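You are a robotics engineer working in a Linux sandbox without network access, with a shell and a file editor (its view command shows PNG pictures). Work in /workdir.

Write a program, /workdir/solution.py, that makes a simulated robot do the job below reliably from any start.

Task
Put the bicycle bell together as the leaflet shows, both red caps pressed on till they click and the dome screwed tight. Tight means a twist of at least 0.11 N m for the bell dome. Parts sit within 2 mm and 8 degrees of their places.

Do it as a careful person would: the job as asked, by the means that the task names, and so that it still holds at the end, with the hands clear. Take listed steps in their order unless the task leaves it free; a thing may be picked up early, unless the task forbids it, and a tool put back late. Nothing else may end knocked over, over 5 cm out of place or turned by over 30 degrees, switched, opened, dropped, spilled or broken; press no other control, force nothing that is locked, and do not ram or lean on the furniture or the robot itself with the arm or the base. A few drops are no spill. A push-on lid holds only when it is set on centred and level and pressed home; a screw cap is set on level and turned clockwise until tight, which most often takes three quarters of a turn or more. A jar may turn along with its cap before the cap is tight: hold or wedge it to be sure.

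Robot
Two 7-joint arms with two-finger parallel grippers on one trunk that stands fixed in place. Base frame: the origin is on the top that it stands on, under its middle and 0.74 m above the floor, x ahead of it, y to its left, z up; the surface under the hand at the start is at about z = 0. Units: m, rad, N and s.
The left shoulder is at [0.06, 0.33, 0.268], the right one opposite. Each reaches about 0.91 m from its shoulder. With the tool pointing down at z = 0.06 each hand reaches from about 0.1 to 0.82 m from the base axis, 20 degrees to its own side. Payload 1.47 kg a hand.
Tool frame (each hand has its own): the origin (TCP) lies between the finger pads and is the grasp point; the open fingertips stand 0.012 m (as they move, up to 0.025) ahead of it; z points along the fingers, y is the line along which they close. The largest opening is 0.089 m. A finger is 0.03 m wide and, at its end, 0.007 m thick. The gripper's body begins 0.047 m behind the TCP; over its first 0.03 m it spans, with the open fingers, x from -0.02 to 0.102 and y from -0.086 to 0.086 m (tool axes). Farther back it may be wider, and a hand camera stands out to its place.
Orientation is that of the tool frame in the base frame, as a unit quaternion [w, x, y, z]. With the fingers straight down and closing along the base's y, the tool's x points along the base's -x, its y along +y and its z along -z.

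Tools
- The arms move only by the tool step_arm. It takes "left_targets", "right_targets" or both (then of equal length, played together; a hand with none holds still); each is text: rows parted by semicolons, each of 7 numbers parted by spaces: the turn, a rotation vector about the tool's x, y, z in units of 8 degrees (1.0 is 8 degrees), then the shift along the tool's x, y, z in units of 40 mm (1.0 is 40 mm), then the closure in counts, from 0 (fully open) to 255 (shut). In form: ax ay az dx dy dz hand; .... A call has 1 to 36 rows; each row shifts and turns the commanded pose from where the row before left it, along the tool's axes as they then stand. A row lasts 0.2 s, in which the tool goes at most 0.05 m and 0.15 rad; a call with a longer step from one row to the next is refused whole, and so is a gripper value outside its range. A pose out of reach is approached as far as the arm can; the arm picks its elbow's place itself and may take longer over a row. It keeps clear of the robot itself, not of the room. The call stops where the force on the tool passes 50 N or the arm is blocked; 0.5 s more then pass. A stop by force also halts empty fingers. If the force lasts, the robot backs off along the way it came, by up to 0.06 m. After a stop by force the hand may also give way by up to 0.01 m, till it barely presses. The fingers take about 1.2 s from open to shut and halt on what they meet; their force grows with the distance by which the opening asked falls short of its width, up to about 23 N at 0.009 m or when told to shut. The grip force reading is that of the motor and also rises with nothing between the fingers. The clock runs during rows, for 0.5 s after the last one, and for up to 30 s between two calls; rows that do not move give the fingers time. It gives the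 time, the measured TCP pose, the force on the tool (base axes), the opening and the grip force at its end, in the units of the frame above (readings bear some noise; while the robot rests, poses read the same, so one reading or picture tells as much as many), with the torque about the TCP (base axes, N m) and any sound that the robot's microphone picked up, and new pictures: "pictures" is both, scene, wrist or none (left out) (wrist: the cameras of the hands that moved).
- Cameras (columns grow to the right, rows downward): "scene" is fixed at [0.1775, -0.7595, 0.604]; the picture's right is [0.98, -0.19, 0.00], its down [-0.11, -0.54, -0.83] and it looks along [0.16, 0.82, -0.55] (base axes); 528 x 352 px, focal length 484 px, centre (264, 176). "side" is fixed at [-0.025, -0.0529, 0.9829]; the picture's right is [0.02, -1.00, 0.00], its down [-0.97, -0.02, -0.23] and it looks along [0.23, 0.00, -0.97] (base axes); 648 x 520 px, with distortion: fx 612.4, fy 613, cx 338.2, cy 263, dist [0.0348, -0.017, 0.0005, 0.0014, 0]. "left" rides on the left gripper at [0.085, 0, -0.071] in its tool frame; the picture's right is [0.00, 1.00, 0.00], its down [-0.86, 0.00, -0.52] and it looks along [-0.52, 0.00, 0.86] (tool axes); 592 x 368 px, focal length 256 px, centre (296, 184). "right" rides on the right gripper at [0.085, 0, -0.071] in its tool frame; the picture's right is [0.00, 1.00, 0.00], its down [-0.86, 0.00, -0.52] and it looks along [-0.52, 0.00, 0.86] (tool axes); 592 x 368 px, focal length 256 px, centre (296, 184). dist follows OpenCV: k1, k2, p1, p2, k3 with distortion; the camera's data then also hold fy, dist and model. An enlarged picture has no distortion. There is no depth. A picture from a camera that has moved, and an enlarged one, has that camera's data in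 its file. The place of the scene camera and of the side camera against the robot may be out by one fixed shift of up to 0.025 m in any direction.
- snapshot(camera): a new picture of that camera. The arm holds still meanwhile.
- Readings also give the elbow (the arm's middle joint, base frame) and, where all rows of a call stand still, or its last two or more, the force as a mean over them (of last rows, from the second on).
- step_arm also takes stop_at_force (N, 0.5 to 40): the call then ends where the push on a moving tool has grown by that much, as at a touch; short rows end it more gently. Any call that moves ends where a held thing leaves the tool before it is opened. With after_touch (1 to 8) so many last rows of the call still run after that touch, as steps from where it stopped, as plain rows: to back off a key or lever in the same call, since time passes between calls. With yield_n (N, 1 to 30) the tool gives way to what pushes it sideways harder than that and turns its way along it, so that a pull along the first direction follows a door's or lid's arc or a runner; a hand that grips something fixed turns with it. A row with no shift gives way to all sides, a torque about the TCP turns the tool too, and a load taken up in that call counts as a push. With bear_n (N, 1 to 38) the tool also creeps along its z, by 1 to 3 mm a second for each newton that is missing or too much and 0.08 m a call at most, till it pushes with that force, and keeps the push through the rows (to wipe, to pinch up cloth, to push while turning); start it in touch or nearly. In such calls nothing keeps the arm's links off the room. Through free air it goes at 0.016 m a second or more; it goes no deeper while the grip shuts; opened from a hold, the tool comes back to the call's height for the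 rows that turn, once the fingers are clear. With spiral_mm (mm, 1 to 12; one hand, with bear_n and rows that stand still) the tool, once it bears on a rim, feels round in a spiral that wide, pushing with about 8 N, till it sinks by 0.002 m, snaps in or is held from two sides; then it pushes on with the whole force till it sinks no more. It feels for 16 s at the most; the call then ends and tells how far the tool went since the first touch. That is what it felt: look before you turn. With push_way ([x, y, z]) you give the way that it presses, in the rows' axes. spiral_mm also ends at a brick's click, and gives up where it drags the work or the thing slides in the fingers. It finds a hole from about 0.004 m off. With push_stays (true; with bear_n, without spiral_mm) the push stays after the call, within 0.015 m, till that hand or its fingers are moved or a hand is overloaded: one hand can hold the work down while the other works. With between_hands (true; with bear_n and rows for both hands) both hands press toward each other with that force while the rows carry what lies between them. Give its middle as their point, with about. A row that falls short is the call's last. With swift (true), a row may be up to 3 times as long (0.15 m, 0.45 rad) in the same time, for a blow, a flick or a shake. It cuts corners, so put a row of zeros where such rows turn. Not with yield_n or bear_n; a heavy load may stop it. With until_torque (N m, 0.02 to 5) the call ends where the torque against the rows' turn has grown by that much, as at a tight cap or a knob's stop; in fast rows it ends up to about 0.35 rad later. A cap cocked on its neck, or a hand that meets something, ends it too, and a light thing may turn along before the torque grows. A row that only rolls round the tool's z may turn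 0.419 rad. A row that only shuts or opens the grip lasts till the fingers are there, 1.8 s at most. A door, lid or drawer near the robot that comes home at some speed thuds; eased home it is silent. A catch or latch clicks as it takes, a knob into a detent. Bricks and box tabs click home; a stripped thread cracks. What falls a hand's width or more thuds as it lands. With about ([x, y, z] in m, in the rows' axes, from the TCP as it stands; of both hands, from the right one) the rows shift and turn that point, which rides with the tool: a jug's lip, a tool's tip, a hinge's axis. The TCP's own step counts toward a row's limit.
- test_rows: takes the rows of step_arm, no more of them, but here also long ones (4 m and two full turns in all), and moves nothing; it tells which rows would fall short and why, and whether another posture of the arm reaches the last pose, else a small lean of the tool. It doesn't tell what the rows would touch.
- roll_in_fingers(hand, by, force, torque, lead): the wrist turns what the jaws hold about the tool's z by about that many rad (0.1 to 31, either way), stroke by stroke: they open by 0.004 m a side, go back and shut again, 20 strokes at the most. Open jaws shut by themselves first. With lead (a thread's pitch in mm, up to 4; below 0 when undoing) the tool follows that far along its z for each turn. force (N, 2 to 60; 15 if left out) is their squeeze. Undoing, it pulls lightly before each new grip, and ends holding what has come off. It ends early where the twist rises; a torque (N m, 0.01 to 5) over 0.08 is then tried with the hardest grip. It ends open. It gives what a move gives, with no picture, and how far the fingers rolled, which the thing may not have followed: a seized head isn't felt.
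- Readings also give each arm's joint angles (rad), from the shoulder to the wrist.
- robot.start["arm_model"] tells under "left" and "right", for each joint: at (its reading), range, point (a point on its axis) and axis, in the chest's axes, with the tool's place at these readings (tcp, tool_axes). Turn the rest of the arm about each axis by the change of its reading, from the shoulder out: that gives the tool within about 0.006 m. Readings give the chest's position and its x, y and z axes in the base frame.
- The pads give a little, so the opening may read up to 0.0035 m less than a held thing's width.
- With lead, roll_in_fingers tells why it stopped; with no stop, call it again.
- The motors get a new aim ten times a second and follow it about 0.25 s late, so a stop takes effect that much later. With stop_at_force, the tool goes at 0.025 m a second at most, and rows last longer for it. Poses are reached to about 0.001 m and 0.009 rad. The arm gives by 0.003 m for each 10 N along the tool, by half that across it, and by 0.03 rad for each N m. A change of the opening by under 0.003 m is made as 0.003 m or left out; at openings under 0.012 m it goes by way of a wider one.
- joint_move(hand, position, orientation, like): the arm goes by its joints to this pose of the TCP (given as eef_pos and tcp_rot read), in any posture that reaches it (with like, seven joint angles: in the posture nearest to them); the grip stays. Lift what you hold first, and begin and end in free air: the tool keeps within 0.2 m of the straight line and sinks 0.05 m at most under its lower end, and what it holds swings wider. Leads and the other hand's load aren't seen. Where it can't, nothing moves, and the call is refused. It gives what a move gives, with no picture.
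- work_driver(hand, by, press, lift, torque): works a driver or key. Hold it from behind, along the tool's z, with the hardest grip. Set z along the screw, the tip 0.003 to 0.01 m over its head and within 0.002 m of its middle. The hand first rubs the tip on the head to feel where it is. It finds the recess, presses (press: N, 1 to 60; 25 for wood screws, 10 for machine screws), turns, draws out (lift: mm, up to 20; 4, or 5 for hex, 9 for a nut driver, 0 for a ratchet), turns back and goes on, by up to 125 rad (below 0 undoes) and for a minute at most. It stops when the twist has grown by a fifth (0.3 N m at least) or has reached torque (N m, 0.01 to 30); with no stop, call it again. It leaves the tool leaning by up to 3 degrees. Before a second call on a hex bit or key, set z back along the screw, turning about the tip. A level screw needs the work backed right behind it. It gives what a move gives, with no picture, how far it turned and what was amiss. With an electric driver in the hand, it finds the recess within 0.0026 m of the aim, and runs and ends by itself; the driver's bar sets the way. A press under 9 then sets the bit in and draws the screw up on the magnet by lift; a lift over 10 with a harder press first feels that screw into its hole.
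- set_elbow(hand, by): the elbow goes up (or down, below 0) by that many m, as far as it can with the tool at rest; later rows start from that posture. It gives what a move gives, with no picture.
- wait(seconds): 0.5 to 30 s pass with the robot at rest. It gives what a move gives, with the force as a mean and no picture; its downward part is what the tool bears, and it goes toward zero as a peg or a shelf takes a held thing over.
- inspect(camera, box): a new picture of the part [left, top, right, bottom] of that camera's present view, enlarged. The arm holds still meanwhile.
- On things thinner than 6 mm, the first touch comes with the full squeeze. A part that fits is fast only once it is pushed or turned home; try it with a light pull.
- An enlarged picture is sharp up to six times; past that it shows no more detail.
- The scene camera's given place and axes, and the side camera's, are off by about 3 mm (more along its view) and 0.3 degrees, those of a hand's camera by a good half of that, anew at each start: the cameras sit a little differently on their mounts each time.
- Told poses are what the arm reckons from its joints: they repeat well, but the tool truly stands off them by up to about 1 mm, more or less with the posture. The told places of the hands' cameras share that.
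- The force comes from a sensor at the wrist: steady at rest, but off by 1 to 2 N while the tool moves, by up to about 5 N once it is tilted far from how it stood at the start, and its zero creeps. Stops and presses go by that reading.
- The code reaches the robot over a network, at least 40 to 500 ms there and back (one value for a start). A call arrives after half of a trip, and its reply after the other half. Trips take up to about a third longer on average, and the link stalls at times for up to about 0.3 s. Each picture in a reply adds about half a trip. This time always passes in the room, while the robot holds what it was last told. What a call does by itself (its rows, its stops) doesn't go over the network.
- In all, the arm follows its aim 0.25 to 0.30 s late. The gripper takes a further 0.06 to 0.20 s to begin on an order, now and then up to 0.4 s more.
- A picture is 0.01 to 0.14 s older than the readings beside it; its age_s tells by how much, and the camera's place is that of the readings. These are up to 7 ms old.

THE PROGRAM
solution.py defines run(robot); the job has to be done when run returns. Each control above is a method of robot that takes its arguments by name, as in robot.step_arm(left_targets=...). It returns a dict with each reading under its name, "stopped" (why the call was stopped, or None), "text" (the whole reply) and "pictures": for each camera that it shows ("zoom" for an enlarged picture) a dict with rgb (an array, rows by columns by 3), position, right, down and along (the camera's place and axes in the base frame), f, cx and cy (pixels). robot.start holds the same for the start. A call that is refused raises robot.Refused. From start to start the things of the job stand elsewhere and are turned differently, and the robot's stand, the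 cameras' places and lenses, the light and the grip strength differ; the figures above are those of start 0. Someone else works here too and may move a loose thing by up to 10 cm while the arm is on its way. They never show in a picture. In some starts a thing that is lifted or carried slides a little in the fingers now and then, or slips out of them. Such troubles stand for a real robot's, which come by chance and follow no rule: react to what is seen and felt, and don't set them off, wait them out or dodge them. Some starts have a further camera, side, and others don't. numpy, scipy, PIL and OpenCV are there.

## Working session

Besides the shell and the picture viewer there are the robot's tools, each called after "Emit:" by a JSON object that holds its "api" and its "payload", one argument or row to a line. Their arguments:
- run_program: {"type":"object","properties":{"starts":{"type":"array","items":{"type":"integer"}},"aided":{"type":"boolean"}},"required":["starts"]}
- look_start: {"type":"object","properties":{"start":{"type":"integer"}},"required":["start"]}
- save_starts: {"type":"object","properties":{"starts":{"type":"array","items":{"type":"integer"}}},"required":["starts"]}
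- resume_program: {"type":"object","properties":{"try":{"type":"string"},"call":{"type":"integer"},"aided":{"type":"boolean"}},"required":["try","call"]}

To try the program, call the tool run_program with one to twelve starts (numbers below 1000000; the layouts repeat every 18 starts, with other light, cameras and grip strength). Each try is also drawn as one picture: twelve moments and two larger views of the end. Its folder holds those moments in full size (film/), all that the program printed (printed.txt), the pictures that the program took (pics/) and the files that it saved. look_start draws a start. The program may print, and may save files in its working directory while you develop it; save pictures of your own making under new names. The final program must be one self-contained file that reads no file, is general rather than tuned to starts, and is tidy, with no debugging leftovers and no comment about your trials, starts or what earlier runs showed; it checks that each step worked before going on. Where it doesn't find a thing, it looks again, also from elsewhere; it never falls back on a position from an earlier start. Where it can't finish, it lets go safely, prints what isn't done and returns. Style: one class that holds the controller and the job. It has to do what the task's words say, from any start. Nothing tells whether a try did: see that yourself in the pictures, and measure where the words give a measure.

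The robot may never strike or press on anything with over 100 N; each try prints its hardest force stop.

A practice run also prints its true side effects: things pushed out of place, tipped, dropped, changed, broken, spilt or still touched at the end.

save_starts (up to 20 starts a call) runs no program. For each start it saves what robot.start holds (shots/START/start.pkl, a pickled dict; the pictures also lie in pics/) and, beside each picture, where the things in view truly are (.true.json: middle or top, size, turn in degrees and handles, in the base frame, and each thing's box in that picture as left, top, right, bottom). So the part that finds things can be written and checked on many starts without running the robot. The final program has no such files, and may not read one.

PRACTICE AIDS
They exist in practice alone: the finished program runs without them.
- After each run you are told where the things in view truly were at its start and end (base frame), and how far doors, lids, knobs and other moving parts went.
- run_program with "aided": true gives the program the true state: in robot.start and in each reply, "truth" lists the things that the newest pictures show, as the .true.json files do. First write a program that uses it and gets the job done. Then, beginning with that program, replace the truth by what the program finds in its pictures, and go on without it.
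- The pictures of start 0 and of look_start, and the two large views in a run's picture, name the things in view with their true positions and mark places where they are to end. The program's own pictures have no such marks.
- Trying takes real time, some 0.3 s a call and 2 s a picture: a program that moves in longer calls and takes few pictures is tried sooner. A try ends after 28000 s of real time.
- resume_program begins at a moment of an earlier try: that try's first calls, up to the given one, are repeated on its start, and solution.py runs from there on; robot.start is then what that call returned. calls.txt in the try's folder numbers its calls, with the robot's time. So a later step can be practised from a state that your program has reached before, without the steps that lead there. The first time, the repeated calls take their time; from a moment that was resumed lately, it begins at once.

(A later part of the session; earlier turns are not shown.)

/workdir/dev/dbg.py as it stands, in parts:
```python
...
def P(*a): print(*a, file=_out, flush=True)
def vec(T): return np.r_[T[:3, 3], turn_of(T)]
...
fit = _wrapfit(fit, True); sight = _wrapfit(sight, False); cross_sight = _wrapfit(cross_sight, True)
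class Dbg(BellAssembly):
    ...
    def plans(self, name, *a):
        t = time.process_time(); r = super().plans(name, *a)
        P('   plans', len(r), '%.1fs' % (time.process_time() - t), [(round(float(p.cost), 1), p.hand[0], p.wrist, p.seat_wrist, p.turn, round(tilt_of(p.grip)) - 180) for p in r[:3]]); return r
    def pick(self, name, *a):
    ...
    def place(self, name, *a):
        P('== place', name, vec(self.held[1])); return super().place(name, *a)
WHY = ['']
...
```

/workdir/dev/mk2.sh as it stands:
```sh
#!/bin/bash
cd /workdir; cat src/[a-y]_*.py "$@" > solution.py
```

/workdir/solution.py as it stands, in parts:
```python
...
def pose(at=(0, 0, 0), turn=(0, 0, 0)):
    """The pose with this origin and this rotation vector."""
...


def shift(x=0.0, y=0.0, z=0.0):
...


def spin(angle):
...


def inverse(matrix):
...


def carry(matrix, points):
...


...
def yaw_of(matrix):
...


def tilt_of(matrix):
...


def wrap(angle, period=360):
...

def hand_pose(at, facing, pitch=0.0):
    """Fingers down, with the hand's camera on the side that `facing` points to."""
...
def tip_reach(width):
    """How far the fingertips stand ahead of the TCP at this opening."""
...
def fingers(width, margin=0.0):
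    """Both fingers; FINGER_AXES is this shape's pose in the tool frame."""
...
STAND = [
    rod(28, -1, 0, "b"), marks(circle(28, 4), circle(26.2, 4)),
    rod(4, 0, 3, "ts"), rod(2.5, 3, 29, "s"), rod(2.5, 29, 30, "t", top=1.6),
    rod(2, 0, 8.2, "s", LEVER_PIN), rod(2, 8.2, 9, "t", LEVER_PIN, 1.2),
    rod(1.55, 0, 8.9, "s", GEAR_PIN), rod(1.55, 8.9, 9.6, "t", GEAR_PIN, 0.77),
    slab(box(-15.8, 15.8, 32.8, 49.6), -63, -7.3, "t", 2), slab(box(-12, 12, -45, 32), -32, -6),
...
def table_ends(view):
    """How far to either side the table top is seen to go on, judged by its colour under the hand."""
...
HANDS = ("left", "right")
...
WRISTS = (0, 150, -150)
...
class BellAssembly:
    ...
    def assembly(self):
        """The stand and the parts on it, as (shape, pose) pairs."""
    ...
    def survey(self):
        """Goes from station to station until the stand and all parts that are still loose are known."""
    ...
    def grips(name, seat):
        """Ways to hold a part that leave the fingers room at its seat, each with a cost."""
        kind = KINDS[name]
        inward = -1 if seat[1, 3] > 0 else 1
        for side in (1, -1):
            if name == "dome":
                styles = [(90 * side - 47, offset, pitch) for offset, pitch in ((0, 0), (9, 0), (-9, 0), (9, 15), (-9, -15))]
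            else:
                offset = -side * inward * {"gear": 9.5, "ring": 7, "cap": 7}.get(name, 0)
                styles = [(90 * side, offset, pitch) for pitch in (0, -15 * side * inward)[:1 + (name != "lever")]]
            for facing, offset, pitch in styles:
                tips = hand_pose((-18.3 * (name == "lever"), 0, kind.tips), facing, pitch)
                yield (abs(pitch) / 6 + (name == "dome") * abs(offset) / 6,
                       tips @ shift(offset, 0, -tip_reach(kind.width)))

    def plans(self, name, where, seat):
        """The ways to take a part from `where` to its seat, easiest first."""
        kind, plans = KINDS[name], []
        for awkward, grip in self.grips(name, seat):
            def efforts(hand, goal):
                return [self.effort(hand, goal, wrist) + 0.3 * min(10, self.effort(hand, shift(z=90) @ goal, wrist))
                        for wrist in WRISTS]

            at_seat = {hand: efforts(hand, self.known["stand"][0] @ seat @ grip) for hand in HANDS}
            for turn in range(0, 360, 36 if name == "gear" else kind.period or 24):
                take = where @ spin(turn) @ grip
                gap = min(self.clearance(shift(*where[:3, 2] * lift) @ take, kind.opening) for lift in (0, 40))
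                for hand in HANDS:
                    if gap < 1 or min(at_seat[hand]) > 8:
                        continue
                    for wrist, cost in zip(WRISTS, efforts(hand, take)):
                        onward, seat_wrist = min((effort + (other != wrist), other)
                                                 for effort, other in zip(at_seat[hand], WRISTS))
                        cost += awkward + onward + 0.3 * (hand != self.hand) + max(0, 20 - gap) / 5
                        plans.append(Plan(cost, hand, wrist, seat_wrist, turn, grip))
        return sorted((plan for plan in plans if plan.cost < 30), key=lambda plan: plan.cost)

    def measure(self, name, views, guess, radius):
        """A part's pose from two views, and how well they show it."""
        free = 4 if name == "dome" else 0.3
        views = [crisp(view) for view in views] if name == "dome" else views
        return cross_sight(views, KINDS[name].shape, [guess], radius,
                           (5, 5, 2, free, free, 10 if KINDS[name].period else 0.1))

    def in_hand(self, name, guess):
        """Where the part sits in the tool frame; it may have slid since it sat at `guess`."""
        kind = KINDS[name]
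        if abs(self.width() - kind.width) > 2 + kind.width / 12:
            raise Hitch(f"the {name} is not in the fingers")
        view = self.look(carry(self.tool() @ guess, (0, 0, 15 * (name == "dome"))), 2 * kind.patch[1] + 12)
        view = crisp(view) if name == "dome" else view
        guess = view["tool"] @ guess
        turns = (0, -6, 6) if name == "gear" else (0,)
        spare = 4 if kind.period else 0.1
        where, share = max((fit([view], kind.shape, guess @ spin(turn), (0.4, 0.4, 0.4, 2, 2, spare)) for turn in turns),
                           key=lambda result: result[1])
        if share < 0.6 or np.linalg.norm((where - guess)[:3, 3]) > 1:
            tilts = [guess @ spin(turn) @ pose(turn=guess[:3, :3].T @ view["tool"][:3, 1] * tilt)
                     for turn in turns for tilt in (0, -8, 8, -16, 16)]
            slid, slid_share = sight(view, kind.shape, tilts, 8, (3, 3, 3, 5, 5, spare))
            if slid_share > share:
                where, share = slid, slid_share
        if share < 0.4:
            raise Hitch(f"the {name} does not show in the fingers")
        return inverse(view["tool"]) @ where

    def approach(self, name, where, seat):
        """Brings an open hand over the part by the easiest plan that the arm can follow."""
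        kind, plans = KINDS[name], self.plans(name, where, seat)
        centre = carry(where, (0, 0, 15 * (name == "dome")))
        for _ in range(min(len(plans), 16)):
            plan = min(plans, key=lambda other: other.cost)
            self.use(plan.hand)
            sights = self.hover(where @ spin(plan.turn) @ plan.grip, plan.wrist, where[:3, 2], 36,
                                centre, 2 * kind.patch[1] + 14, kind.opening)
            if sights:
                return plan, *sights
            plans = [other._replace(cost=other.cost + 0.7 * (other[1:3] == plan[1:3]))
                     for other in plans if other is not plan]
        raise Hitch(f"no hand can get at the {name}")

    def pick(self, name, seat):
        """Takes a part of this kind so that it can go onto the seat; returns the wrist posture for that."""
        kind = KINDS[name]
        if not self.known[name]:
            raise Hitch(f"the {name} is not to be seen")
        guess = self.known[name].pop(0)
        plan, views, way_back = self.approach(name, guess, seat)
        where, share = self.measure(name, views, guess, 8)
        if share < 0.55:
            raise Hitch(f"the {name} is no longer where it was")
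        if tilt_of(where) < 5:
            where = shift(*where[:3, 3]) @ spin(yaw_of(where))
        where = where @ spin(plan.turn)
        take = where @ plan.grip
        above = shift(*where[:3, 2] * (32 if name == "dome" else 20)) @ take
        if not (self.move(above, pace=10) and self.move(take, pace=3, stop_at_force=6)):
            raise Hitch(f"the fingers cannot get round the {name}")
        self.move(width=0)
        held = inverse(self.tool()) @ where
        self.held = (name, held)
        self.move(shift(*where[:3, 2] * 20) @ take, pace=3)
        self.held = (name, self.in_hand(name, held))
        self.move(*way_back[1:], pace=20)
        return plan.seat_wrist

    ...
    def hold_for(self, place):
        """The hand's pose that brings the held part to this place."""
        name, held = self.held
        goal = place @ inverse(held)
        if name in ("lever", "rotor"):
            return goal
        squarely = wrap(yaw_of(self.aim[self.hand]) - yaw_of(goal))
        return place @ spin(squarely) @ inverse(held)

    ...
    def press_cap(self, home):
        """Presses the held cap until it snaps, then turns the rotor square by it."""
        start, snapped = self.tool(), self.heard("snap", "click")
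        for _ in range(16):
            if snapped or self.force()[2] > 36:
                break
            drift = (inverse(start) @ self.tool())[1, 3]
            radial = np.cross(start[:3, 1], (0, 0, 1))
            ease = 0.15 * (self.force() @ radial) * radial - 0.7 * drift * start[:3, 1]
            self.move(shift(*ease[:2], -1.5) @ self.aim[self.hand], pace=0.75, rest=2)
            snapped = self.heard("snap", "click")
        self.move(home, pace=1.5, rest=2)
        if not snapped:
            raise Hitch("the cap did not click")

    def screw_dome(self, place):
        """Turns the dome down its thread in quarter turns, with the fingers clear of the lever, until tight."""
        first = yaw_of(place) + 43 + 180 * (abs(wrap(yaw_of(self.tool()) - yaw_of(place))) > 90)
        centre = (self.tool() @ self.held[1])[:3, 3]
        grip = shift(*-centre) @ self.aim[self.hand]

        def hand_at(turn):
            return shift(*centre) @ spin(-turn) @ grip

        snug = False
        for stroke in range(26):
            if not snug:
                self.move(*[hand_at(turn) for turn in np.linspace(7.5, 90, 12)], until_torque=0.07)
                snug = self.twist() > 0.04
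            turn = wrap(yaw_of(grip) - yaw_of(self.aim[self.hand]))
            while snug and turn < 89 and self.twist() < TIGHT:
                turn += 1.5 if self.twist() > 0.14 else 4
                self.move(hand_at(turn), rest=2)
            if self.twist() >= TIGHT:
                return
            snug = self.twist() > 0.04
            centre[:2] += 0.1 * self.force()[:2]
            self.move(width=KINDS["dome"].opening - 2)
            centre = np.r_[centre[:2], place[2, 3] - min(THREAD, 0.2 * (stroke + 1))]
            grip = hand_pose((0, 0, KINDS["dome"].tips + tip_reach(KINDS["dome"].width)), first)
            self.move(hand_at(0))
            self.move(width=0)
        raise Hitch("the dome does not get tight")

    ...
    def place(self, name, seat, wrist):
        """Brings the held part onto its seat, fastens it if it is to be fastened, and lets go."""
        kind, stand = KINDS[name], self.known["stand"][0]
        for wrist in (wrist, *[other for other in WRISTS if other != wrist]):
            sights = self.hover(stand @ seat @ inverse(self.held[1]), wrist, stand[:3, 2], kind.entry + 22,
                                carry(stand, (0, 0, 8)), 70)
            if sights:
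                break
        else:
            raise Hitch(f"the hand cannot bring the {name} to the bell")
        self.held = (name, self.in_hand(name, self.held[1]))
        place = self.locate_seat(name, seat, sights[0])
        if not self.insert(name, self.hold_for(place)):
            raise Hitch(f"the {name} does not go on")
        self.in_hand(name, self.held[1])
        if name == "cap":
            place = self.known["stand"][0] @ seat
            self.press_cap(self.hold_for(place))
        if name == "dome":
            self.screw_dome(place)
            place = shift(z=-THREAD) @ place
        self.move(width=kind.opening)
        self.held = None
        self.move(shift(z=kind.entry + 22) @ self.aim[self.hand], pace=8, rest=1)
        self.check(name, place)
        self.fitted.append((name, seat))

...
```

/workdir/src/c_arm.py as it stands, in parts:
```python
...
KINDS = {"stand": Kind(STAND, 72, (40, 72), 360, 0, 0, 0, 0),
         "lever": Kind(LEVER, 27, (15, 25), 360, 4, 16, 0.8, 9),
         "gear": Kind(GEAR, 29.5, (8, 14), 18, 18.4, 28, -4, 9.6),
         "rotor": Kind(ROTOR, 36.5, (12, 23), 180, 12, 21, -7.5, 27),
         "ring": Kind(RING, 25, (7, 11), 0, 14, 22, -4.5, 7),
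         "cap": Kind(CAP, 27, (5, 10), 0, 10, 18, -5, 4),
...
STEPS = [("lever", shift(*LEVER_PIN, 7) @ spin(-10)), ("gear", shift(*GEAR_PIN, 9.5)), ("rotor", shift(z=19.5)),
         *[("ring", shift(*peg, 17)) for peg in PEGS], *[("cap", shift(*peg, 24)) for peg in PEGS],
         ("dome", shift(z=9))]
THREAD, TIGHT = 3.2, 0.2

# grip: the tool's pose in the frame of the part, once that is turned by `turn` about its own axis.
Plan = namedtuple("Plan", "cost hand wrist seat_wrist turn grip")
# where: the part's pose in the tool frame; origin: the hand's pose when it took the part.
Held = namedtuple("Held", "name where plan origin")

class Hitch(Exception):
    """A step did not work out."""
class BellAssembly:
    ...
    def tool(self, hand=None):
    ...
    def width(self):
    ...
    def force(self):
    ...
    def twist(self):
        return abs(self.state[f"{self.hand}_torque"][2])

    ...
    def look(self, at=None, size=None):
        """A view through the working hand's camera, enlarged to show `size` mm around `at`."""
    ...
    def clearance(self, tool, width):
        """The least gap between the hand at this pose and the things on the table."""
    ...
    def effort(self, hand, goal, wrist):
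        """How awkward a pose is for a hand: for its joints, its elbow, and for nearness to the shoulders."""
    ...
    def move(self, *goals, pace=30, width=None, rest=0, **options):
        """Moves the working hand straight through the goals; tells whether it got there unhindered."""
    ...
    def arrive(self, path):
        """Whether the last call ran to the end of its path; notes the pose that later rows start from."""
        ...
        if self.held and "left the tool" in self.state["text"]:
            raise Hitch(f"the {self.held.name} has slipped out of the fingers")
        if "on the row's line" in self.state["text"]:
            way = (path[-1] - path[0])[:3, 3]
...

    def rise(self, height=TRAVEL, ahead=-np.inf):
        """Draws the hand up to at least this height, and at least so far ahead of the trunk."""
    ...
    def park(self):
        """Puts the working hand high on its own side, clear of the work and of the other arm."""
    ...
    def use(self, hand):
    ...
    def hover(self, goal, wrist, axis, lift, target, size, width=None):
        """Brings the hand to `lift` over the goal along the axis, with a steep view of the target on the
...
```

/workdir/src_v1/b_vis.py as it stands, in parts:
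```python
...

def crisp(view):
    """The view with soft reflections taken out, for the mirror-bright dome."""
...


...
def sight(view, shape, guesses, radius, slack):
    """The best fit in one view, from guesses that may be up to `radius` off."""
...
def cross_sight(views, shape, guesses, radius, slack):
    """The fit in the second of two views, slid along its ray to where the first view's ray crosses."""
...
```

```bash
cd /workdir; cat > src/e_job.py <<'E'
    # ------------------------------------------------------------------------------ picking

    @staticmethod
    def grips(name, seat):
        """Ways to hold a part that leave the fingers room at its seat, each with a cost."""
        kind = KINDS[name]
        inward = -1 if seat[1, 3] > 0 else 1
        for side in (1, -1):
            if name == "dome":
                styles = [(0, 0), (9, 0), (-9, 0), (9, 15), (-9, -15)]
            else:
                offset = -7 * side * inward * (name in ("gear", "ring", "cap"))
                styles = [(offset, 0), (offset, -15 * side * inward)][:1 + (name != "lever")]
            facing = 90 * side + {"gear": 18, "dome": -75}.get(name, 0)
            for offset, pitch in styles:
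                tips = hand_pose((-18.3 * (name == "lever"), 0, kind.tips), facing, pitch)
                yield (abs(pitch) / 6 + (name == "dome") * abs(offset) / 6,
                       tips @ shift(offset, 0, -tip_reach(kind.width)))

    def postures(self, hand, goal):
        """The effort of working at a pose with each of the wrist's postures."""
        return [(self.effort(hand, goal, wrist) + 0.3 * min(10, self.effort(hand, shift(z=90) @ goal, wrist)), wrist)
                for wrist in WRISTS]

    def plans(self, name, where, seat):
        """The ways to take a part from `where` to its seat, easiest first."""
        kind, plans = KINDS[name], []
        for awkward, grip in self.grips(name, seat):
            at_seat = {hand: self.postures(hand, self.known["stand"][0] @ seat @ grip) for hand in HANDS}
            for turn in range(0, 360, kind.period or 24):
                take = where @ spin(turn) @ grip
                gap = min(self.clearance(shift(*where[:3, 2] * lift) @ take, kind.opening) for lift in (0, 40))
                for hand in HANDS:
                    if gap < 1 or min(at_seat[hand])[0] > 8:
                        continue
                    for cost, wrist in self.postures(hand, take):
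                        cost += min(effort + (other != wrist) for effort, other in at_seat[hand])
                        cost += awkward + 0.3 * (hand != self.hand) + max(0, 20 - gap) / 5
                        plans.append(Plan(cost, hand, wrist, turn, grip))
        return sorted((plan for plan in plans if plan.cost < 30), key=lambda plan: plan.cost)

    def measure(self, name, views, guess, radius):
        """A part's pose from two views, and how well they show it."""
        free = 4 if name == "dome" else 0.3
        views = [crisp(view) for view in views] if name == "dome" else views
        return cross_sight(views, KINDS[name].shape, [guess], radius,
                           (5, 5, 2, free, free, 10 if KINDS[name].period else 0.1))

    def check_hold(self):
        """Looks where the held part now sits in the fingers."""
        name, kind = self.held.name, KINDS[self.held.name]
        if self.width() < kind.width / 2:
            self.held = None
            raise Hitch(f"the {name} is not in the fingers")
        view = self.look(carry(self.tool() @ self.held.where, (0, 0, 15 * (name == "dome"))), 2 * kind.patch[1] + 12)
        view = crisp(view) if name == "dome" else view
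        guess = view["tool"] @ self.held.where
        turns = (0, -6, 6) if name == "gear" else (0,)
        spare = 4 if kind.period else 0.1
        where, share = max((fit([view], kind.shape, guess @ spin(turn), (0.4, 0.4, 0.4, 2, 2, spare)) for turn in turns),
                           key=lambda result: result[1])
        if share < 0.6 or np.linalg.norm((where - guess)[:3, 3]) > 1:
            tilts = [guess @ spin(turn) @ pose(turn=guess[:3, :3].T @ view["tool"][:3, 1] * tilt)
                     for turn in turns for tilt in (0, -8, 8, -16, 16)]
            where, share = max((where, share), sight(view, kind.shape, tilts, 8, (3, 3, 3, 5, 5, spare)),
                               key=lambda result: result[1])
        else:
            where = slide(view, where, guess, where[:3, 3] - view["camera"][:3, 3])
        if share < 0.4:
            raise Hitch(f"the {name} does not show in the fingers")
        self.held = self.held._replace(where=inverse(view["tool"]) @ where)

    def approach(self, name, where, seat):
        """Brings an open hand over the part by the easiest plan that the arm can follow."""
        kind, plans = KINDS[name], self.plans(name, where, seat)
        centre = carry(where, (0, 0, 15 * (name == "dome")))
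        for _ in range(min(len(plans), 16)):
            plan = min(plans, key=lambda other: other.cost)
            self.use(plan.hand)
            sights = self.hover(where @ spin(plan.turn) @ plan.grip, plan.wrist, where[:3, 2], 36,
                                centre, 2 * kind.patch[1] + 14, kind.opening)
            if sights:
                return plan, *sights
            plans = [other._replace(cost=other.cost + 0.7 * (other[1:3] == plan[1:3]))
                     for other in plans if other is not plan]
        raise Hitch(f"no hand can get at the {name}")

    def pick(self, name, seat):
        """Takes a part of this kind in a grip with which it can go onto the seat."""
        if not self.known[name]:
            raise Hitch(f"the {name} is not to be seen")
        guess = self.known[name].pop(0)
        plan, views, way_back = self.approach(name, guess, seat)
        where, share = self.measure(name, views, guess, 8)
        if share < 0.55:
            raise Hitch(f"the {name} is no longer where it was")
        if tilt_of(where) < 5:
            where = shift(*where[:3, 3]) @ spin(yaw_of(where))
        where = where @ spin(plan.turn)
        take = where @ plan.grip
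        above = shift(*where[:3, 2] * (32 if name == "dome" else 20)) @ take
        if not (self.move(above, pace=10) and self.move(take, pace=3, stop_at_force=6)):
            raise Hitch(f"the fingers cannot get round the {name}")
        self.move(width=0)
        self.held = Held(name, inverse(self.tool()) @ where, where)
        self.move(shift(*where[:3, 2] * 20) @ take, pace=3)
        self.check_hold()
        self.move(*way_back[1:], pace=20)

    # ------------------------------------------------------------------------------ placing

    def hover_any(self, goal, lift, width=None):
        """Hovers over a pose at the bell with the easiest wrist posture that gets there; returns both views."""
        stand = self.known["stand"][0]
        for cost, wrist in sorted((cost + (wrist != self.wrist()), wrist) for cost, wrist in self.postures(self.hand, goal)):
            sights = cost < np.inf and self.hover(goal, wrist, stand[:3, 2], lift, carry(stand, (0, 0, 8)), 80, width)
            if sights:
                return sights[0]
        raise Hitch("the hand cannot get to the bell")

    def locate_stand(self, views):
        """Measures the stand anew, as the working hand sees it in its present posture."""
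        views = [{**view, "screens": view["screens"] + self.assembly()[1:]} for view in views]
        before = self.known["stand"][0]
        stand, share = cross_sight(views, STAND, [before], 5, (3, 3, 3, 0.1, 0.1, 1))
        if share > 0.5:
            stand = slide(views[1], stand, (stand + before) / 2, (0, 0, 1))
            self.known["stand"] = [shift(*stand[:3, 3]) @ spin(yaw_of(stand))]
        return self.known["stand"][0]

    def fitted_turn(self, name, view):
        """How far the lever or the rotor stands turned from its seat."""
        shape, seat = KINDS[name].shape, self.known["stand"][0] @ dict(STEPS)[name]
        view = {**view, "screens": view["screens"] + [pair for pair in self.assembly() if pair[0] is not shape]}
        where, share = sight(view, shape, [seat @ spin(turn) for turn in range(-42, 43, 6)], 1, (0.5, 0.5, 0.5, 2, 2, 5))
        if share < 0.5:
            raise Hitch(f"the {name} does not show on the bell")
        return yaw_of(inverse(seat) @ where)

    def hold_for(self, place):
        """The hand's pose that brings the held part to this place."""
        goal = place @ inverse(self.held.where)
        if self.held.name in ("lever", "rotor"):
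            return goal
        return place @ spin(wrap(yaw_of(self.aim[self.hand]) - yaw_of(goal))) @ inverse(self.held.where)

    def insert(self, place):
        """Lowers the held part onto its pin; where it lands on top of that, it tries again close by."""
        entry = KINDS[self.held.name].entry
        for x, y in ((0, 0), (1, 0), (-1, 0), (0, 1), (0, -1), (2, 0), (-2, 0), (1.4, 1.4), (-1.4, -1.4), (1.4, -1.4),
                     (-1.4, 1.4)):
            goal = shift(*(spin(yaw_of(self.tool()))[:3, :2] @ (x, y))) @ self.hold_for(place)
            if self.move(shift(z=entry + 3) @ goal, pace=8, stop_at_force=8):
                self.move(shift(z=-0.5) @ goal, pace=1, rest=2, stop_at_force=7)
            self.check_hold()
            if (self.tool() @ self.held.where)[2, 3] - place[2, 3] < min(3.5, 0.7 * entry):
                return
            self.move(shift(z=3) @ self.aim[self.hand])
        raise Hitch(f"the {self.held.name} does not go on")

    def press_cap(self, home):
        """Presses the held cap until it snaps, then turns the rotor square by it."""
        start = self.tool()
        radial = np.cross(start[:3, 1], (0, 0, 1))
        for _ in range(18):
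            if "snap" in self.sounds or "click" in self.sounds or self.force()[2] > 38:
                break
            drift = (inverse(start) @ self.tool())[1, 3]
            ease = 0.15 * (self.force() @ radial) * radial - 0.7 * drift * start[:3, 1]
            self.move(shift(*ease[:2], -1.5) @ self.aim[self.hand], pace=0.75, rest=2)
        self.move(home, pace=1.5, rest=2)
        if not ("snap" in self.sounds or "click" in self.sounds):
            raise Hitch("the cap did not click")

    def screw_dome(self, place):
        """Turns the dome down its thread in quarter turns, with the fingers clear of the lever, until tight."""
        kind = KINDS["dome"]
        first = yaw_of(place) + 43 + 180 * (abs(wrap(yaw_of(self.tool()) - yaw_of(place))) > 90)
        centre = (self.tool() @ self.held.where)[:3, 3]
        grip, sweep, idle, snug = shift(*-centre) @ self.aim[self.hand], 45, self.twist(), False

        def hand_at(turn):
            return shift(*centre) @ spin(-turn) @ grip

        for stroke in range(1, 28):
            if not snug:
                snug = not self.move(*map(hand_at, np.arange(7.5, sweep + 1, 7.5)), until_torque=0.07)
            turn = wrap(yaw_of(grip) - yaw_of(self.aim[self.hand]))
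            while turn < sweep - 1:
                turn += 1.5 if self.twist() - idle > 0.13 else 4
                self.move(hand_at(turn), rest=2)
                if self.twist() - idle >= TIGHT:
                    return
            snug = self.twist() - idle > 0.05
            centre = np.r_[centre[:2] + 0.1 * self.force()[:2], place[2, 3] - min(THREAD, 0.2 * stroke)]
            grip, sweep = hand_pose((0, 0, kind.tips + tip_reach(kind.width)), first), 90
            self.held = None
            self.move(width=kind.opening - 2)
            self.move(hand_at(0))
            idle = self.twist()
            self.move(width=0)
        raise Hitch("the dome does not get tight")

    def seated(self, name, seat):
        """Whether a part is seen at its seat, from where the hand is or else from a little farther off."""
        kind, place = KINDS[name], self.known["stand"][0] @ seat @ shift(z=-THREAD * (name == "dome"))
        for _ in range(3):
            view = self.look(carry(place, (0, 0, 15 * (name == "dome"))), 2 * kind.patch[1] + 20)
            view = crisp(view) if name == "dome" else {**view, "screens": view["screens"] + self.assembly()[1:]}
            guesses = [place @ spin(turn) for turn in ((0, -6, 6, -12, 12) if kind.period else (0,))]
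            where, share = sight(view, kind.shape, guesses, 4, (1, 1, 1, 3, 3, 10 if kind.period else 0.1))
            P("SEATED", name, vec(inverse(place) @ where), round(share, 2))
            if share > 0.55 and np.linalg.norm((where - place)[:3, 3]) < 3:
                return True
            self.move(shift(z=20) @ self.aim[self.hand] @ shift(x=-20), rest=1)
        return False

    def let_go(self, name):
        """Opens the fingers round a part and draws them up clear of it."""
        self.held = None
        self.move(width=KINDS[name].opening)
        self.move(shift(z=KINDS[name].entry + 22) @ self.aim[self.hand], pace=8, rest=1)

    def place(self, name, seat):
        """Brings the held part onto its seat, fastens it if it is to be fastened, and lets go."""
        views = self.hover_any(self.known["stand"][0] @ seat @ inverse(self.held.where), KINDS[name].entry + 22)
        self.check_hold()
        for view in views:
            view["screens"].append((KINDS[name].shape, view["tool"] @ self.held.where))
        stand = self.locate_stand(views)
        turn = self.fitted_turn("rotor", views[0]) if name in ("ring", "cap") else 0
        self.sounds = ""
        self.insert(stand @ spin(turn) @ seat)
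        if name == "cap":
            self.press_cap(self.hold_for(stand @ seat))
        if name == "dome":
            self.screw_dome(stand @ seat)
        self.let_go(name)
        if not self.seated(name, seat):
            raise Hitch(f"the {name} does not sit on its seat")

    def straighten(self, name, handle, seat):
        """Turns the lever or the rotor back to its seat by a handle, if later steps have nudged it round."""
        pivot = dict(STEPS)[name]
        grips = [grip for cost, grip in self.grips(handle, seat) if cost == 0]
        grip = min(grips, key=lambda grip: min(self.postures(self.hand, self.known["stand"][0] @ seat @ grip)))
        for _ in range(4):
            views = self.hover_any(self.known["stand"][0] @ seat @ grip, 30, KINDS[handle].opening)
            stand, turn = self.locate_stand(views), self.fitted_turn(name, views[0])
            P("TURN", name, turn)
            if abs(turn) < 3.5:
                return
            way = [stand @ pivot @ spin(angle) @ inverse(pivot) @ seat @ grip for angle in np.linspace(turn, 0, 4)]
            self.move(shift(z=15) @ way[0], pace=10)
            if self.move(way[0], pace=2, stop_at_force=6):
                self.move(width=0)
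                self.move(*way[1:], pace=1, rest=2)
            self.let_go(handle)
        raise Hitch(f"the {name} does not stay straight")

    # ------------------------------------------------------------------------------ the whole job

    def put_back(self):
        """Sets the held part down where it was taken from."""
        name, where, origin = self.held
        goal = origin @ inverse(where)
        for _, wrist in sorted(self.postures(self.hand, goal)):
            if self.hover(goal, wrist, origin[:3, 2], 36, origin[:3, 3], 80):
                self.move(goal, pace=1.5, stop_at_force=5)
                return self.let_go(name)
        raise Hitch(f"the {name} cannot be set down")

    def fit_part(self, name, seat):
        """One step of the leaflet; after a hitch it looks over the table again and starts the step anew."""
        for attempt in range(6):
            try:
                if attempt:
                    self.survey()
                self.pick(name, seat)
                self.place(name, seat)
                self.fitted.append((name, seat))
                return
            except Hitch as hitch:
                print(f"Hitch: {hitch}.")
                P("HITCH", hitch)
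                if self.held and self.width() > KINDS[name].width / 2:
                    self.rise(self.aim[self.hand][2, 3] + 35)
                    self.put_back()
                self.held = None
        raise Hitch(f"the {name} could not be fitted")

    def run(self):
        try:
            for self.hand in ("right", "left"):
                self.rise(400)
                self.park()
                self.table += table_ends(self.look())
            self.survey()
            if not self.known["stand"]:
                raise Hitch("the bell's stand is not to be seen")
            for name, seat in STEPS:
                if name == "dome":
                    self.straighten("rotor", *self.fitted[-1])
                    self.straighten("lever", *STEPS[0])
                self.fit_part(name, seat)
            print("The bell is put together.")
        except Hitch as hitch:
            print(f"Stopped: {hitch}. Not done: {', '.join(name for name, _ in STEPS[len(self.fitted):])}.")
        self.park()
E
python3 - <<'E'
def sub(p,a,b):
    s=open(p).read(); assert s.count(a)==1,(p,a,s.count(a)); open(p,'w').write(s.replace(a,b))
p='/workdir/src/c_arm.py'
sub(p,'"cost hand wrist seat_wrist turn grip"','"cost hand wrist turn grip"')
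sub(p,'''# where: the part's pose in the tool frame; origin: the hand's pose when it took the part.
Held = namedtuple("Held", "name where plan origin")''','''# where: the part's pose in the tool frame; origin: its pose before it was taken.
Held = namedtuple("Held", "name where origin")''')
sub(p,'''return abs(self.state[f"{self.hand}_torque"][2])''','''return self.state[f"{self.hand}_torque"][2]''')
sub(p,"THREAD, TIGHT = 3.2, 0.2","THREAD, TIGHT = 3.2, 0.18")
sub(p,'''            raise Hitch(f"the {self.held.name} has slipped out of the fingers")
''','''            name, self.held = self.held.name, None
            raise Hitch(f"the {name} has slipped out of the fingers")
''')
p='/workdir/src/b_vis.py'
sub(p,'''def crisp(view):''','''def slide(view, where, other, axis):
    """The pose slid along its ray from the camera until it is level with the other along this axis."""
    ray = where[:3, 3] - view["camera"][:3, 3]
    return shift(*ray * ((other - where)[:3, 3] @ axis) / (ray @ axis)) @ where


def crisp(view):''')
p='/workdir/dev/dbg.py'
sub(p,"p.wrist, p.seat_wrist, p.turn","p.wrist, p.turn")
sub(p,"vec(self.held[1])","vec(self.held.where)")
E
dev/mk2.sh dev/dbg.py; python3 -c "import ast;ast.parse(open('solution.py').read())"
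```

```text
(no output)
```

Emit:
{"api": "run_program", "payload": {
  "starts": [0,4,10,13,1,3]
}}

```text
start 0: the program ran to its end; ended at 881 s after 607 calls; force stops 0; side effects: none; picture: runs/024_start0/film.png
truly, at the start (base frame, m): thumb lever middle [0.3, 0.122, 0.027], turned -97.0 degrees; white gear middle [0.239, 0.132, 0.025], turned -97.0 degrees; yellow striker rotor middle [0.192, 0.138, 0.029], turned -97.0 degrees; brass striker ring middle [0.2, -0.179, 0.024], turned -95.0 degrees; brass striker ring middle [0.195, -0.231, 0.024], turned -95.0 degrees; red peg cap middle [0.154, -0.175, 0.024], turned -95.0 degrees; red peg cap middle [0.149, -0.227, 0.024], turned -95.0 degrees; bell dome middle [0.102, -0.016, 0.015], turned 172.0 degrees; rusty sprocket middle [0.293, -0.372, 0.026], turned -90.0 degrees; bell leaflet middle [0.499, -0.132, 0.133], turned -88.0 degrees; black sprocket middle [0.217, -0.336, 0.026], turned -90.0 degrees; red knurled ring middle [0.293, -0.452, 0.026], turned -90.0 degrees; gold sprocket middle [0.217, -0.412, 0.026], turned -90.0 degrees; sprocket board middle [0.255, -0.412, 0.014], turned -90.0 degrees; dome board middle [0.214, -0.207, 0.013], turned -95.0 degrees; gear board middle [0.251, 0.13, 0.014], turned -97.0 degrees
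truly, at the end (base frame, m): thumb lever middle [0.212, -0.064, 0.079], turned -90.0 degrees; white gear middle [0.235, -0.074, 0.077], turned -162.0 degrees; yellow striker rotor middle [0.235, -0.06, 0.084], turned -90.0 degrees; brass striker ring middle [0.234, -0.044, 0.086], turned 1.0 degrees; brass striker ring middle [0.197, -0.232, 0.024], turned -90.0 degrees; red peg cap middle [0.155, -0.175, 0.024], turned -95.0 degrees; red peg cap middle [0.15, -0.227, 0.024], turned -95.0 degrees; bell dome middle [0.102, -0.016, 0.015], turned 172.0 degrees
Hitch: the hand cannot get to the bell.
Hitch: the hand cannot get to the bell.
Hitch: the hand cannot get to the bell.
Hitch: the hand cannot get to the bell.
Hitch: the hand cannot get to the bell.
Hitch: the hand cannot get to the bell.
Stopped: the ring could not be fitted. Not done: ring, cap, cap, dome.

start 4: the program ran to its end; ended at 950 s after 736 calls; force stops 0; side effects: none; picture: runs/024_start4/film.png
truly, at the start (base frame, m): thumb lever middle [0.237, 0.082, 0.027], turned -94.0 degrees; white gear middle [0.176, 0.089, 0.025], turned -94.0 degrees; yellow striker rotor middle [0.128, 0.092, 0.029], turned -94.0 degrees; brass striker ring middle [0.163, -0.169, 0.024], turned -92.0 degrees; brass striker ring middle [0.161, -0.221, 0.024], turned -92.0 degrees; red peg cap middle [0.117, -0.168, 0.024], turned -92.0 degrees; red peg cap middle [0.115, -0.22, 0.024], turned -92.0 degrees; bell dome middle [0.254, -0.249, 0.022], turned -96.0 degrees; bell leaflet middle [0.506, 0.015, 0.133], turned -92.0 degrees; cassette leaflet middle [0.504, -0.62, 0.133], turned -90.0 degrees; rusty sprocket middle [0.293, -0.372, 0.026], turned -90.0 degrees; red knurled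 ring middle [0.293, -0.452, 0.026], turned -90.0 degrees; sprocket board middle [0.255, -0.412, 0.014], turned -90.0 degrees; gold sprocket middle [0.217, -0.412, 0.026], turned -90.0 degrees; black sprocket middle [0.217, -0.336, 0.026], turned -90.0 degrees; gear board middle [0.188, 0.088, 0.014], turned -94.0 degrees
truly, at the end (base frame, m): thumb lever middle [0.212, -0.064, 0.079], turned -92.0 degrees; white gear middle [0.235, -0.074, 0.077], turned -162.0 degrees; yellow striker rotor middle [0.235, -0.06, 0.084], turned -89.0 degrees; brass striker ring middle [0.234, -0.045, 0.087], turned 4.0 degrees; brass striker ring middle [0.162, -0.221, 0.024], turned -89.0 degrees; red peg cap middle [0.117, -0.168, 0.024], turned -92.0 degrees; red peg cap middle [0.116, -0.22, 0.024], turned -92.0 degrees; bell dome middle [0.254, -0.249, 0.022], turned -96.0 degrees
Hitch: the hand cannot get to the bell.
Hitch: the hand cannot get to the bell.
Hitch: the hand cannot get to the bell.
Hitch: the hand cannot get to the bell.
Hitch: the hand cannot get to the bell.
Hitch: the hand cannot get to the bell.
Hitch: the hand cannot get to the bell.
Stopped: the ring could not be fitted. Not done: ring, cap, cap, dome.

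start 10: the program ran to its end; ended at 397 s after 333 calls; force stops 0; side effects: none; picture: runs/024_start10/film.png
truly, at the start (base frame, m): thumb lever middle [0.25, 0.61, 0.027], turned -78.0 degrees; white gear middle [0.19, 0.599, 0.025], turned -78.0 degrees; yellow striker rotor middle [0.143, 0.59, 0.029], turned -78.0 degrees; brass striker ring middle [0.28, 0.309, 0.024], turned -84.0 degrees; brass striker ring middle [0.286, 0.258, 0.024], turned -84.0 degrees; red peg cap middle [0.235, 0.304, 0.024], turned -84.0 degrees; red peg cap middle [0.24, 0.253, 0.024], turned -84.0 degrees; bell dome middle [0.358, 0.358, 0.021], turned -138.0 degrees; bell leaflet middle [0.545, 0.425, 0.133], turned -83.0 degrees; red knurled ring middle [0.293, 0.048, 0.026], turned -90.0 degrees; rusty sprocket middle [0.293, 0.128, 0.026], turned -90.0 degrees; cassette leaflet middle [0.504, -0.12, 0.133], turned -90.0 degrees; gold sprocket middle [0.217, 0.088, 0.026], turned -90.0 degrees; sprocket board middle [0.255, 0.088, 0.014], turned -90.0 degrees; black sprocket middle [0.217, 0.164, 0.026], turned -90.0 degrees; dome board middle [0.299, 0.285, 0.013], turned -84.0 degrees
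truly, at the end (base frame, m): thumb lever middle [0.374, 0.164, 0.007], turned -132.0 degrees; white gear middle [0.19, 0.599, 0.025], turned -78.0 degrees; yellow striker rotor middle [0.143, 0.59, 0.029], turned -78.0 degrees; brass striker ring middle [0.28, 0.309, 0.024], turned -84.0 degrees; brass striker ring middle [0.286, 0.258, 0.024], turned -84.0 degrees; red peg cap middle [0.235, 0.304, 0.024], turned -84.0 degrees; red peg cap middle [0.24, 0.253, 0.024], turned -84.0 degrees; bell dome middle [0.358, 0.358, 0.021], turned -138.0 degrees
Hitch: the hand cannot get to the bell.
Hitch: the lever has slipped out of the fingers.
Hitch: the lever is not to be seen.
Hitch: the lever is not to be seen.
Hitch: the lever is not to be seen.
Hitch: the lever is not to be seen.
Stopped: the lever could not be fitted. Not done: lever, gear, rotor, ring, ring, cap, cap, dome.

start 13: the program ran to its end; ended at 323 s after 325 calls; force stops 0; side effects: none; picture: runs/024_start13/film.png
truly, at the start (base frame, m): thumb lever middle [0.293, 0.657, 0.027], turned -71.0 degrees; white gear middle [0.234, 0.639, 0.025], turned -71.0 degrees; yellow striker rotor middle [0.188, 0.624, 0.029], turned -71.0 degrees; brass striker ring middle [0.27, 0.359, 0.024], turned -84.0 degrees; brass striker ring middle [0.276, 0.307, 0.024], turned -84.0 degrees; red peg cap middle [0.224, 0.354, 0.024], turned -84.0 degrees; red peg cap middle [0.23, 0.302, 0.024], turned -84.0 degrees; bell dome middle [0.13, 0.455, 0.015], turned -179.0 degrees; cassette leaflet middle [0.504, -0.07, 0.133], turned -90.0 degrees; red knurled ring middle [0.293, 0.098, 0.026], turned -90.0 degrees; rusty sprocket middle [0.293, 0.178, 0.026], turned -90.0 degrees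; new silver sprocket middle [0.217, 0.062, 0.026], turned -90.0 degrees; sprocket board middle [0.255, 0.138, 0.014], turned -90.0 degrees; gold sprocket middle [0.217, 0.138, 0.026], turned -90.0 degrees; black sprocket middle [0.217, 0.214, 0.026], turned -90.0 degrees; gear board middle [0.245, 0.643, 0.014], turned -71.0 degrees
truly, at the end (base frame, m): thumb lever middle [0.195, 0.007, 0.007], turned 119.0 degrees; white gear middle [0.234, 0.639, 0.025], turned -71.0 degrees; yellow striker rotor middle [0.188, 0.624, 0.029], turned -71.0 degrees; brass striker ring middle [0.27, 0.359, 0.024], turned -84.0 degrees; brass striker ring middle [0.276, 0.307, 0.024], turned -84.0 degrees; red peg cap middle [0.224, 0.354, 0.024], turned -84.0 degrees; red peg cap middle [0.23, 0.302, 0.024], turned -84.0 degrees; bell dome middle [0.13, 0.455, 0.015], turned -179.0 degrees
Hitch: the lever has slipped out of the fingers.
Hitch: the lever is not to be seen.
Hitch: the lever is not to be seen.
Hitch: the lever is not to be seen.
Hitch: the lever is not to be seen.
Hitch: the lever is not to be seen.
Stopped: the lever could not be fitted. Not done: lever, gear, rotor, ring, ring, cap, cap, dome.

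start 1: the program ran to its end; ended at 893 s after 634 calls; force stops 0; side effects: none; picture: runs/024_start1/film.png
truly, at the start (base frame, m): thumb lever middle [0.272, 0.14, 0.027], turned -72.0 degrees; white gear middle [0.212, 0.123, 0.025], turned -72.0 degrees; yellow striker rotor middle [0.167, 0.109, 0.029], turned -72.0 degrees; brass striker ring middle [0.219, -0.181, 0.024], turned -99.0 degrees; brass striker ring middle [0.211, -0.232, 0.024], turned -99.0 degrees; red peg cap middle [0.174, -0.174, 0.024], turned -99.0 degrees; red peg cap middle [0.165, -0.225, 0.024], turned -99.0 degrees; bell dome middle [0.13, -0.027, 0.015], turned 137.0 degrees; bell leaflet middle [0.533, 0.045, 0.133], turned -99.0 degrees; gear board middle [0.224, 0.127, 0.014], turned -72.0 degrees; rusty sprocket middle [0.293, -0.372, 0.026], turned -90.0 degrees; dome board middle [0.231, -0.209, 0.013], turned -99.0 degrees; black sprocket middle [0.217, -0.336, 0.026], turned -90.0 degrees; gold sprocket middle [0.217, -0.412, 0.026], turned -90.0 degrees; red knurled ring middle [0.293, -0.452, 0.026], turned -90.0 degrees; sprocket board middle [0.255, -0.412, 0.014], turned -90.0 degrees
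truly, at the end (base frame, m): thumb lever middle [0.213, -0.064, 0.079], turned -89.0 degrees; white gear middle [0.235, -0.074, 0.077], turned -161.0 degrees; yellow striker rotor middle [0.235, -0.06, 0.084], turned -90.0 degrees; brass striker ring middle [0.235, -0.044, 0.087], turned -3.0 degrees; brass striker ring middle [0.212, -0.232, 0.024], turned -90.0 degrees; red peg cap middle [0.174, -0.174, 0.024], turned -99.0 degrees; red peg cap middle [0.166, -0.225, 0.024], turned -99.0 degrees; bell dome middle [0.13, -0.027, 0.015], turned 137.0 degrees
Hitch: the hand cannot get to the bell.
Hitch: the hand cannot get to the bell.
Hitch: the hand cannot get to the bell.
Hitch: the hand cannot get to the bell.
Hitch: the hand cannot get to the bell.
Hitch: the hand cannot get to the bell.
Stopped: the ring could not be fitted. Not done: ring, cap, cap, dome.

start 3: the program ran to its end; ended at 889 s after 734 calls; force stops 0; side effects: none; picture: runs/024_start3/film.png
truly, at the start (base frame, m): thumb lever middle [0.272, 0.092, 0.027], turned -114.0 degrees; white gear middle [0.217, 0.119, 0.025], turned -114.0 degrees; yellow striker rotor middle [0.173, 0.139, 0.029], turned -114.0 degrees; brass striker ring middle [0.254, -0.167, 0.024], turned -83.0 degrees; brass striker ring middle [0.26, -0.219, 0.024], turned -83.0 degrees; red peg cap middle [0.208, -0.173, 0.024], turned -83.0 degrees; red peg cap middle [0.215, -0.225, 0.024], turned -83.0 degrees; bell dome middle [0.105, -0.103, 0.015], turned 58.0 degrees; bell leaflet middle [0.529, -0.141, 0.133], turned -102.0 degrees; dome board middle [0.273, -0.191, 0.013], turned -83.0 degrees; gear board middle [0.228, 0.114, 0.014], turned -114.0 degrees; rusty sprocket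 middle [0.293, -0.372, 0.026], turned -90.0 degrees; black sprocket middle [0.217, -0.336, 0.026], turned -90.0 degrees; gold sprocket middle [0.217, -0.412, 0.026], turned -90.0 degrees; red knurled ring middle [0.293, -0.452, 0.026], turned -90.0 degrees; sprocket board middle [0.255, -0.412, 0.014], turned -90.0 degrees
truly, at the end (base frame, m): thumb lever middle [0.213, -0.064, 0.079], turned -89.0 degrees; white gear middle [0.235, -0.074, 0.077], turned -162.0 degrees; yellow striker rotor middle [0.235, -0.06, 0.084], turned -92.0 degrees; brass striker ring middle [0.236, -0.045, 0.087], turned 13.0 degrees; brass striker ring middle [0.235, -0.076, 0.087], turned -132.0 degrees; red peg cap middle [0.235, -0.044, 0.093], turned -82.0 degrees; red peg cap middle [0.215, -0.234, 0.015], turned 39.0 degrees; bell dome middle [0.105, -0.103, 0.015], turned 58.0 degrees
Hitch: the lever has slipped out of the fingers.
Hitch: the hand cannot get to the bell.
Hitch: the hand cannot get to the bell.
Hitch: the hand cannot get to the bell.
Hitch: the cap is no longer where it was.
Hitch: the cap is no longer where it was.
Hitch: the cap is no longer where it was.
Hitch: the cap is no longer where it was.
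Hitch: the cap is no longer where it was.
Hitch: the cap is not to be seen.
Stopped: the cap could not be fitted. Not done: cap, dome.
```

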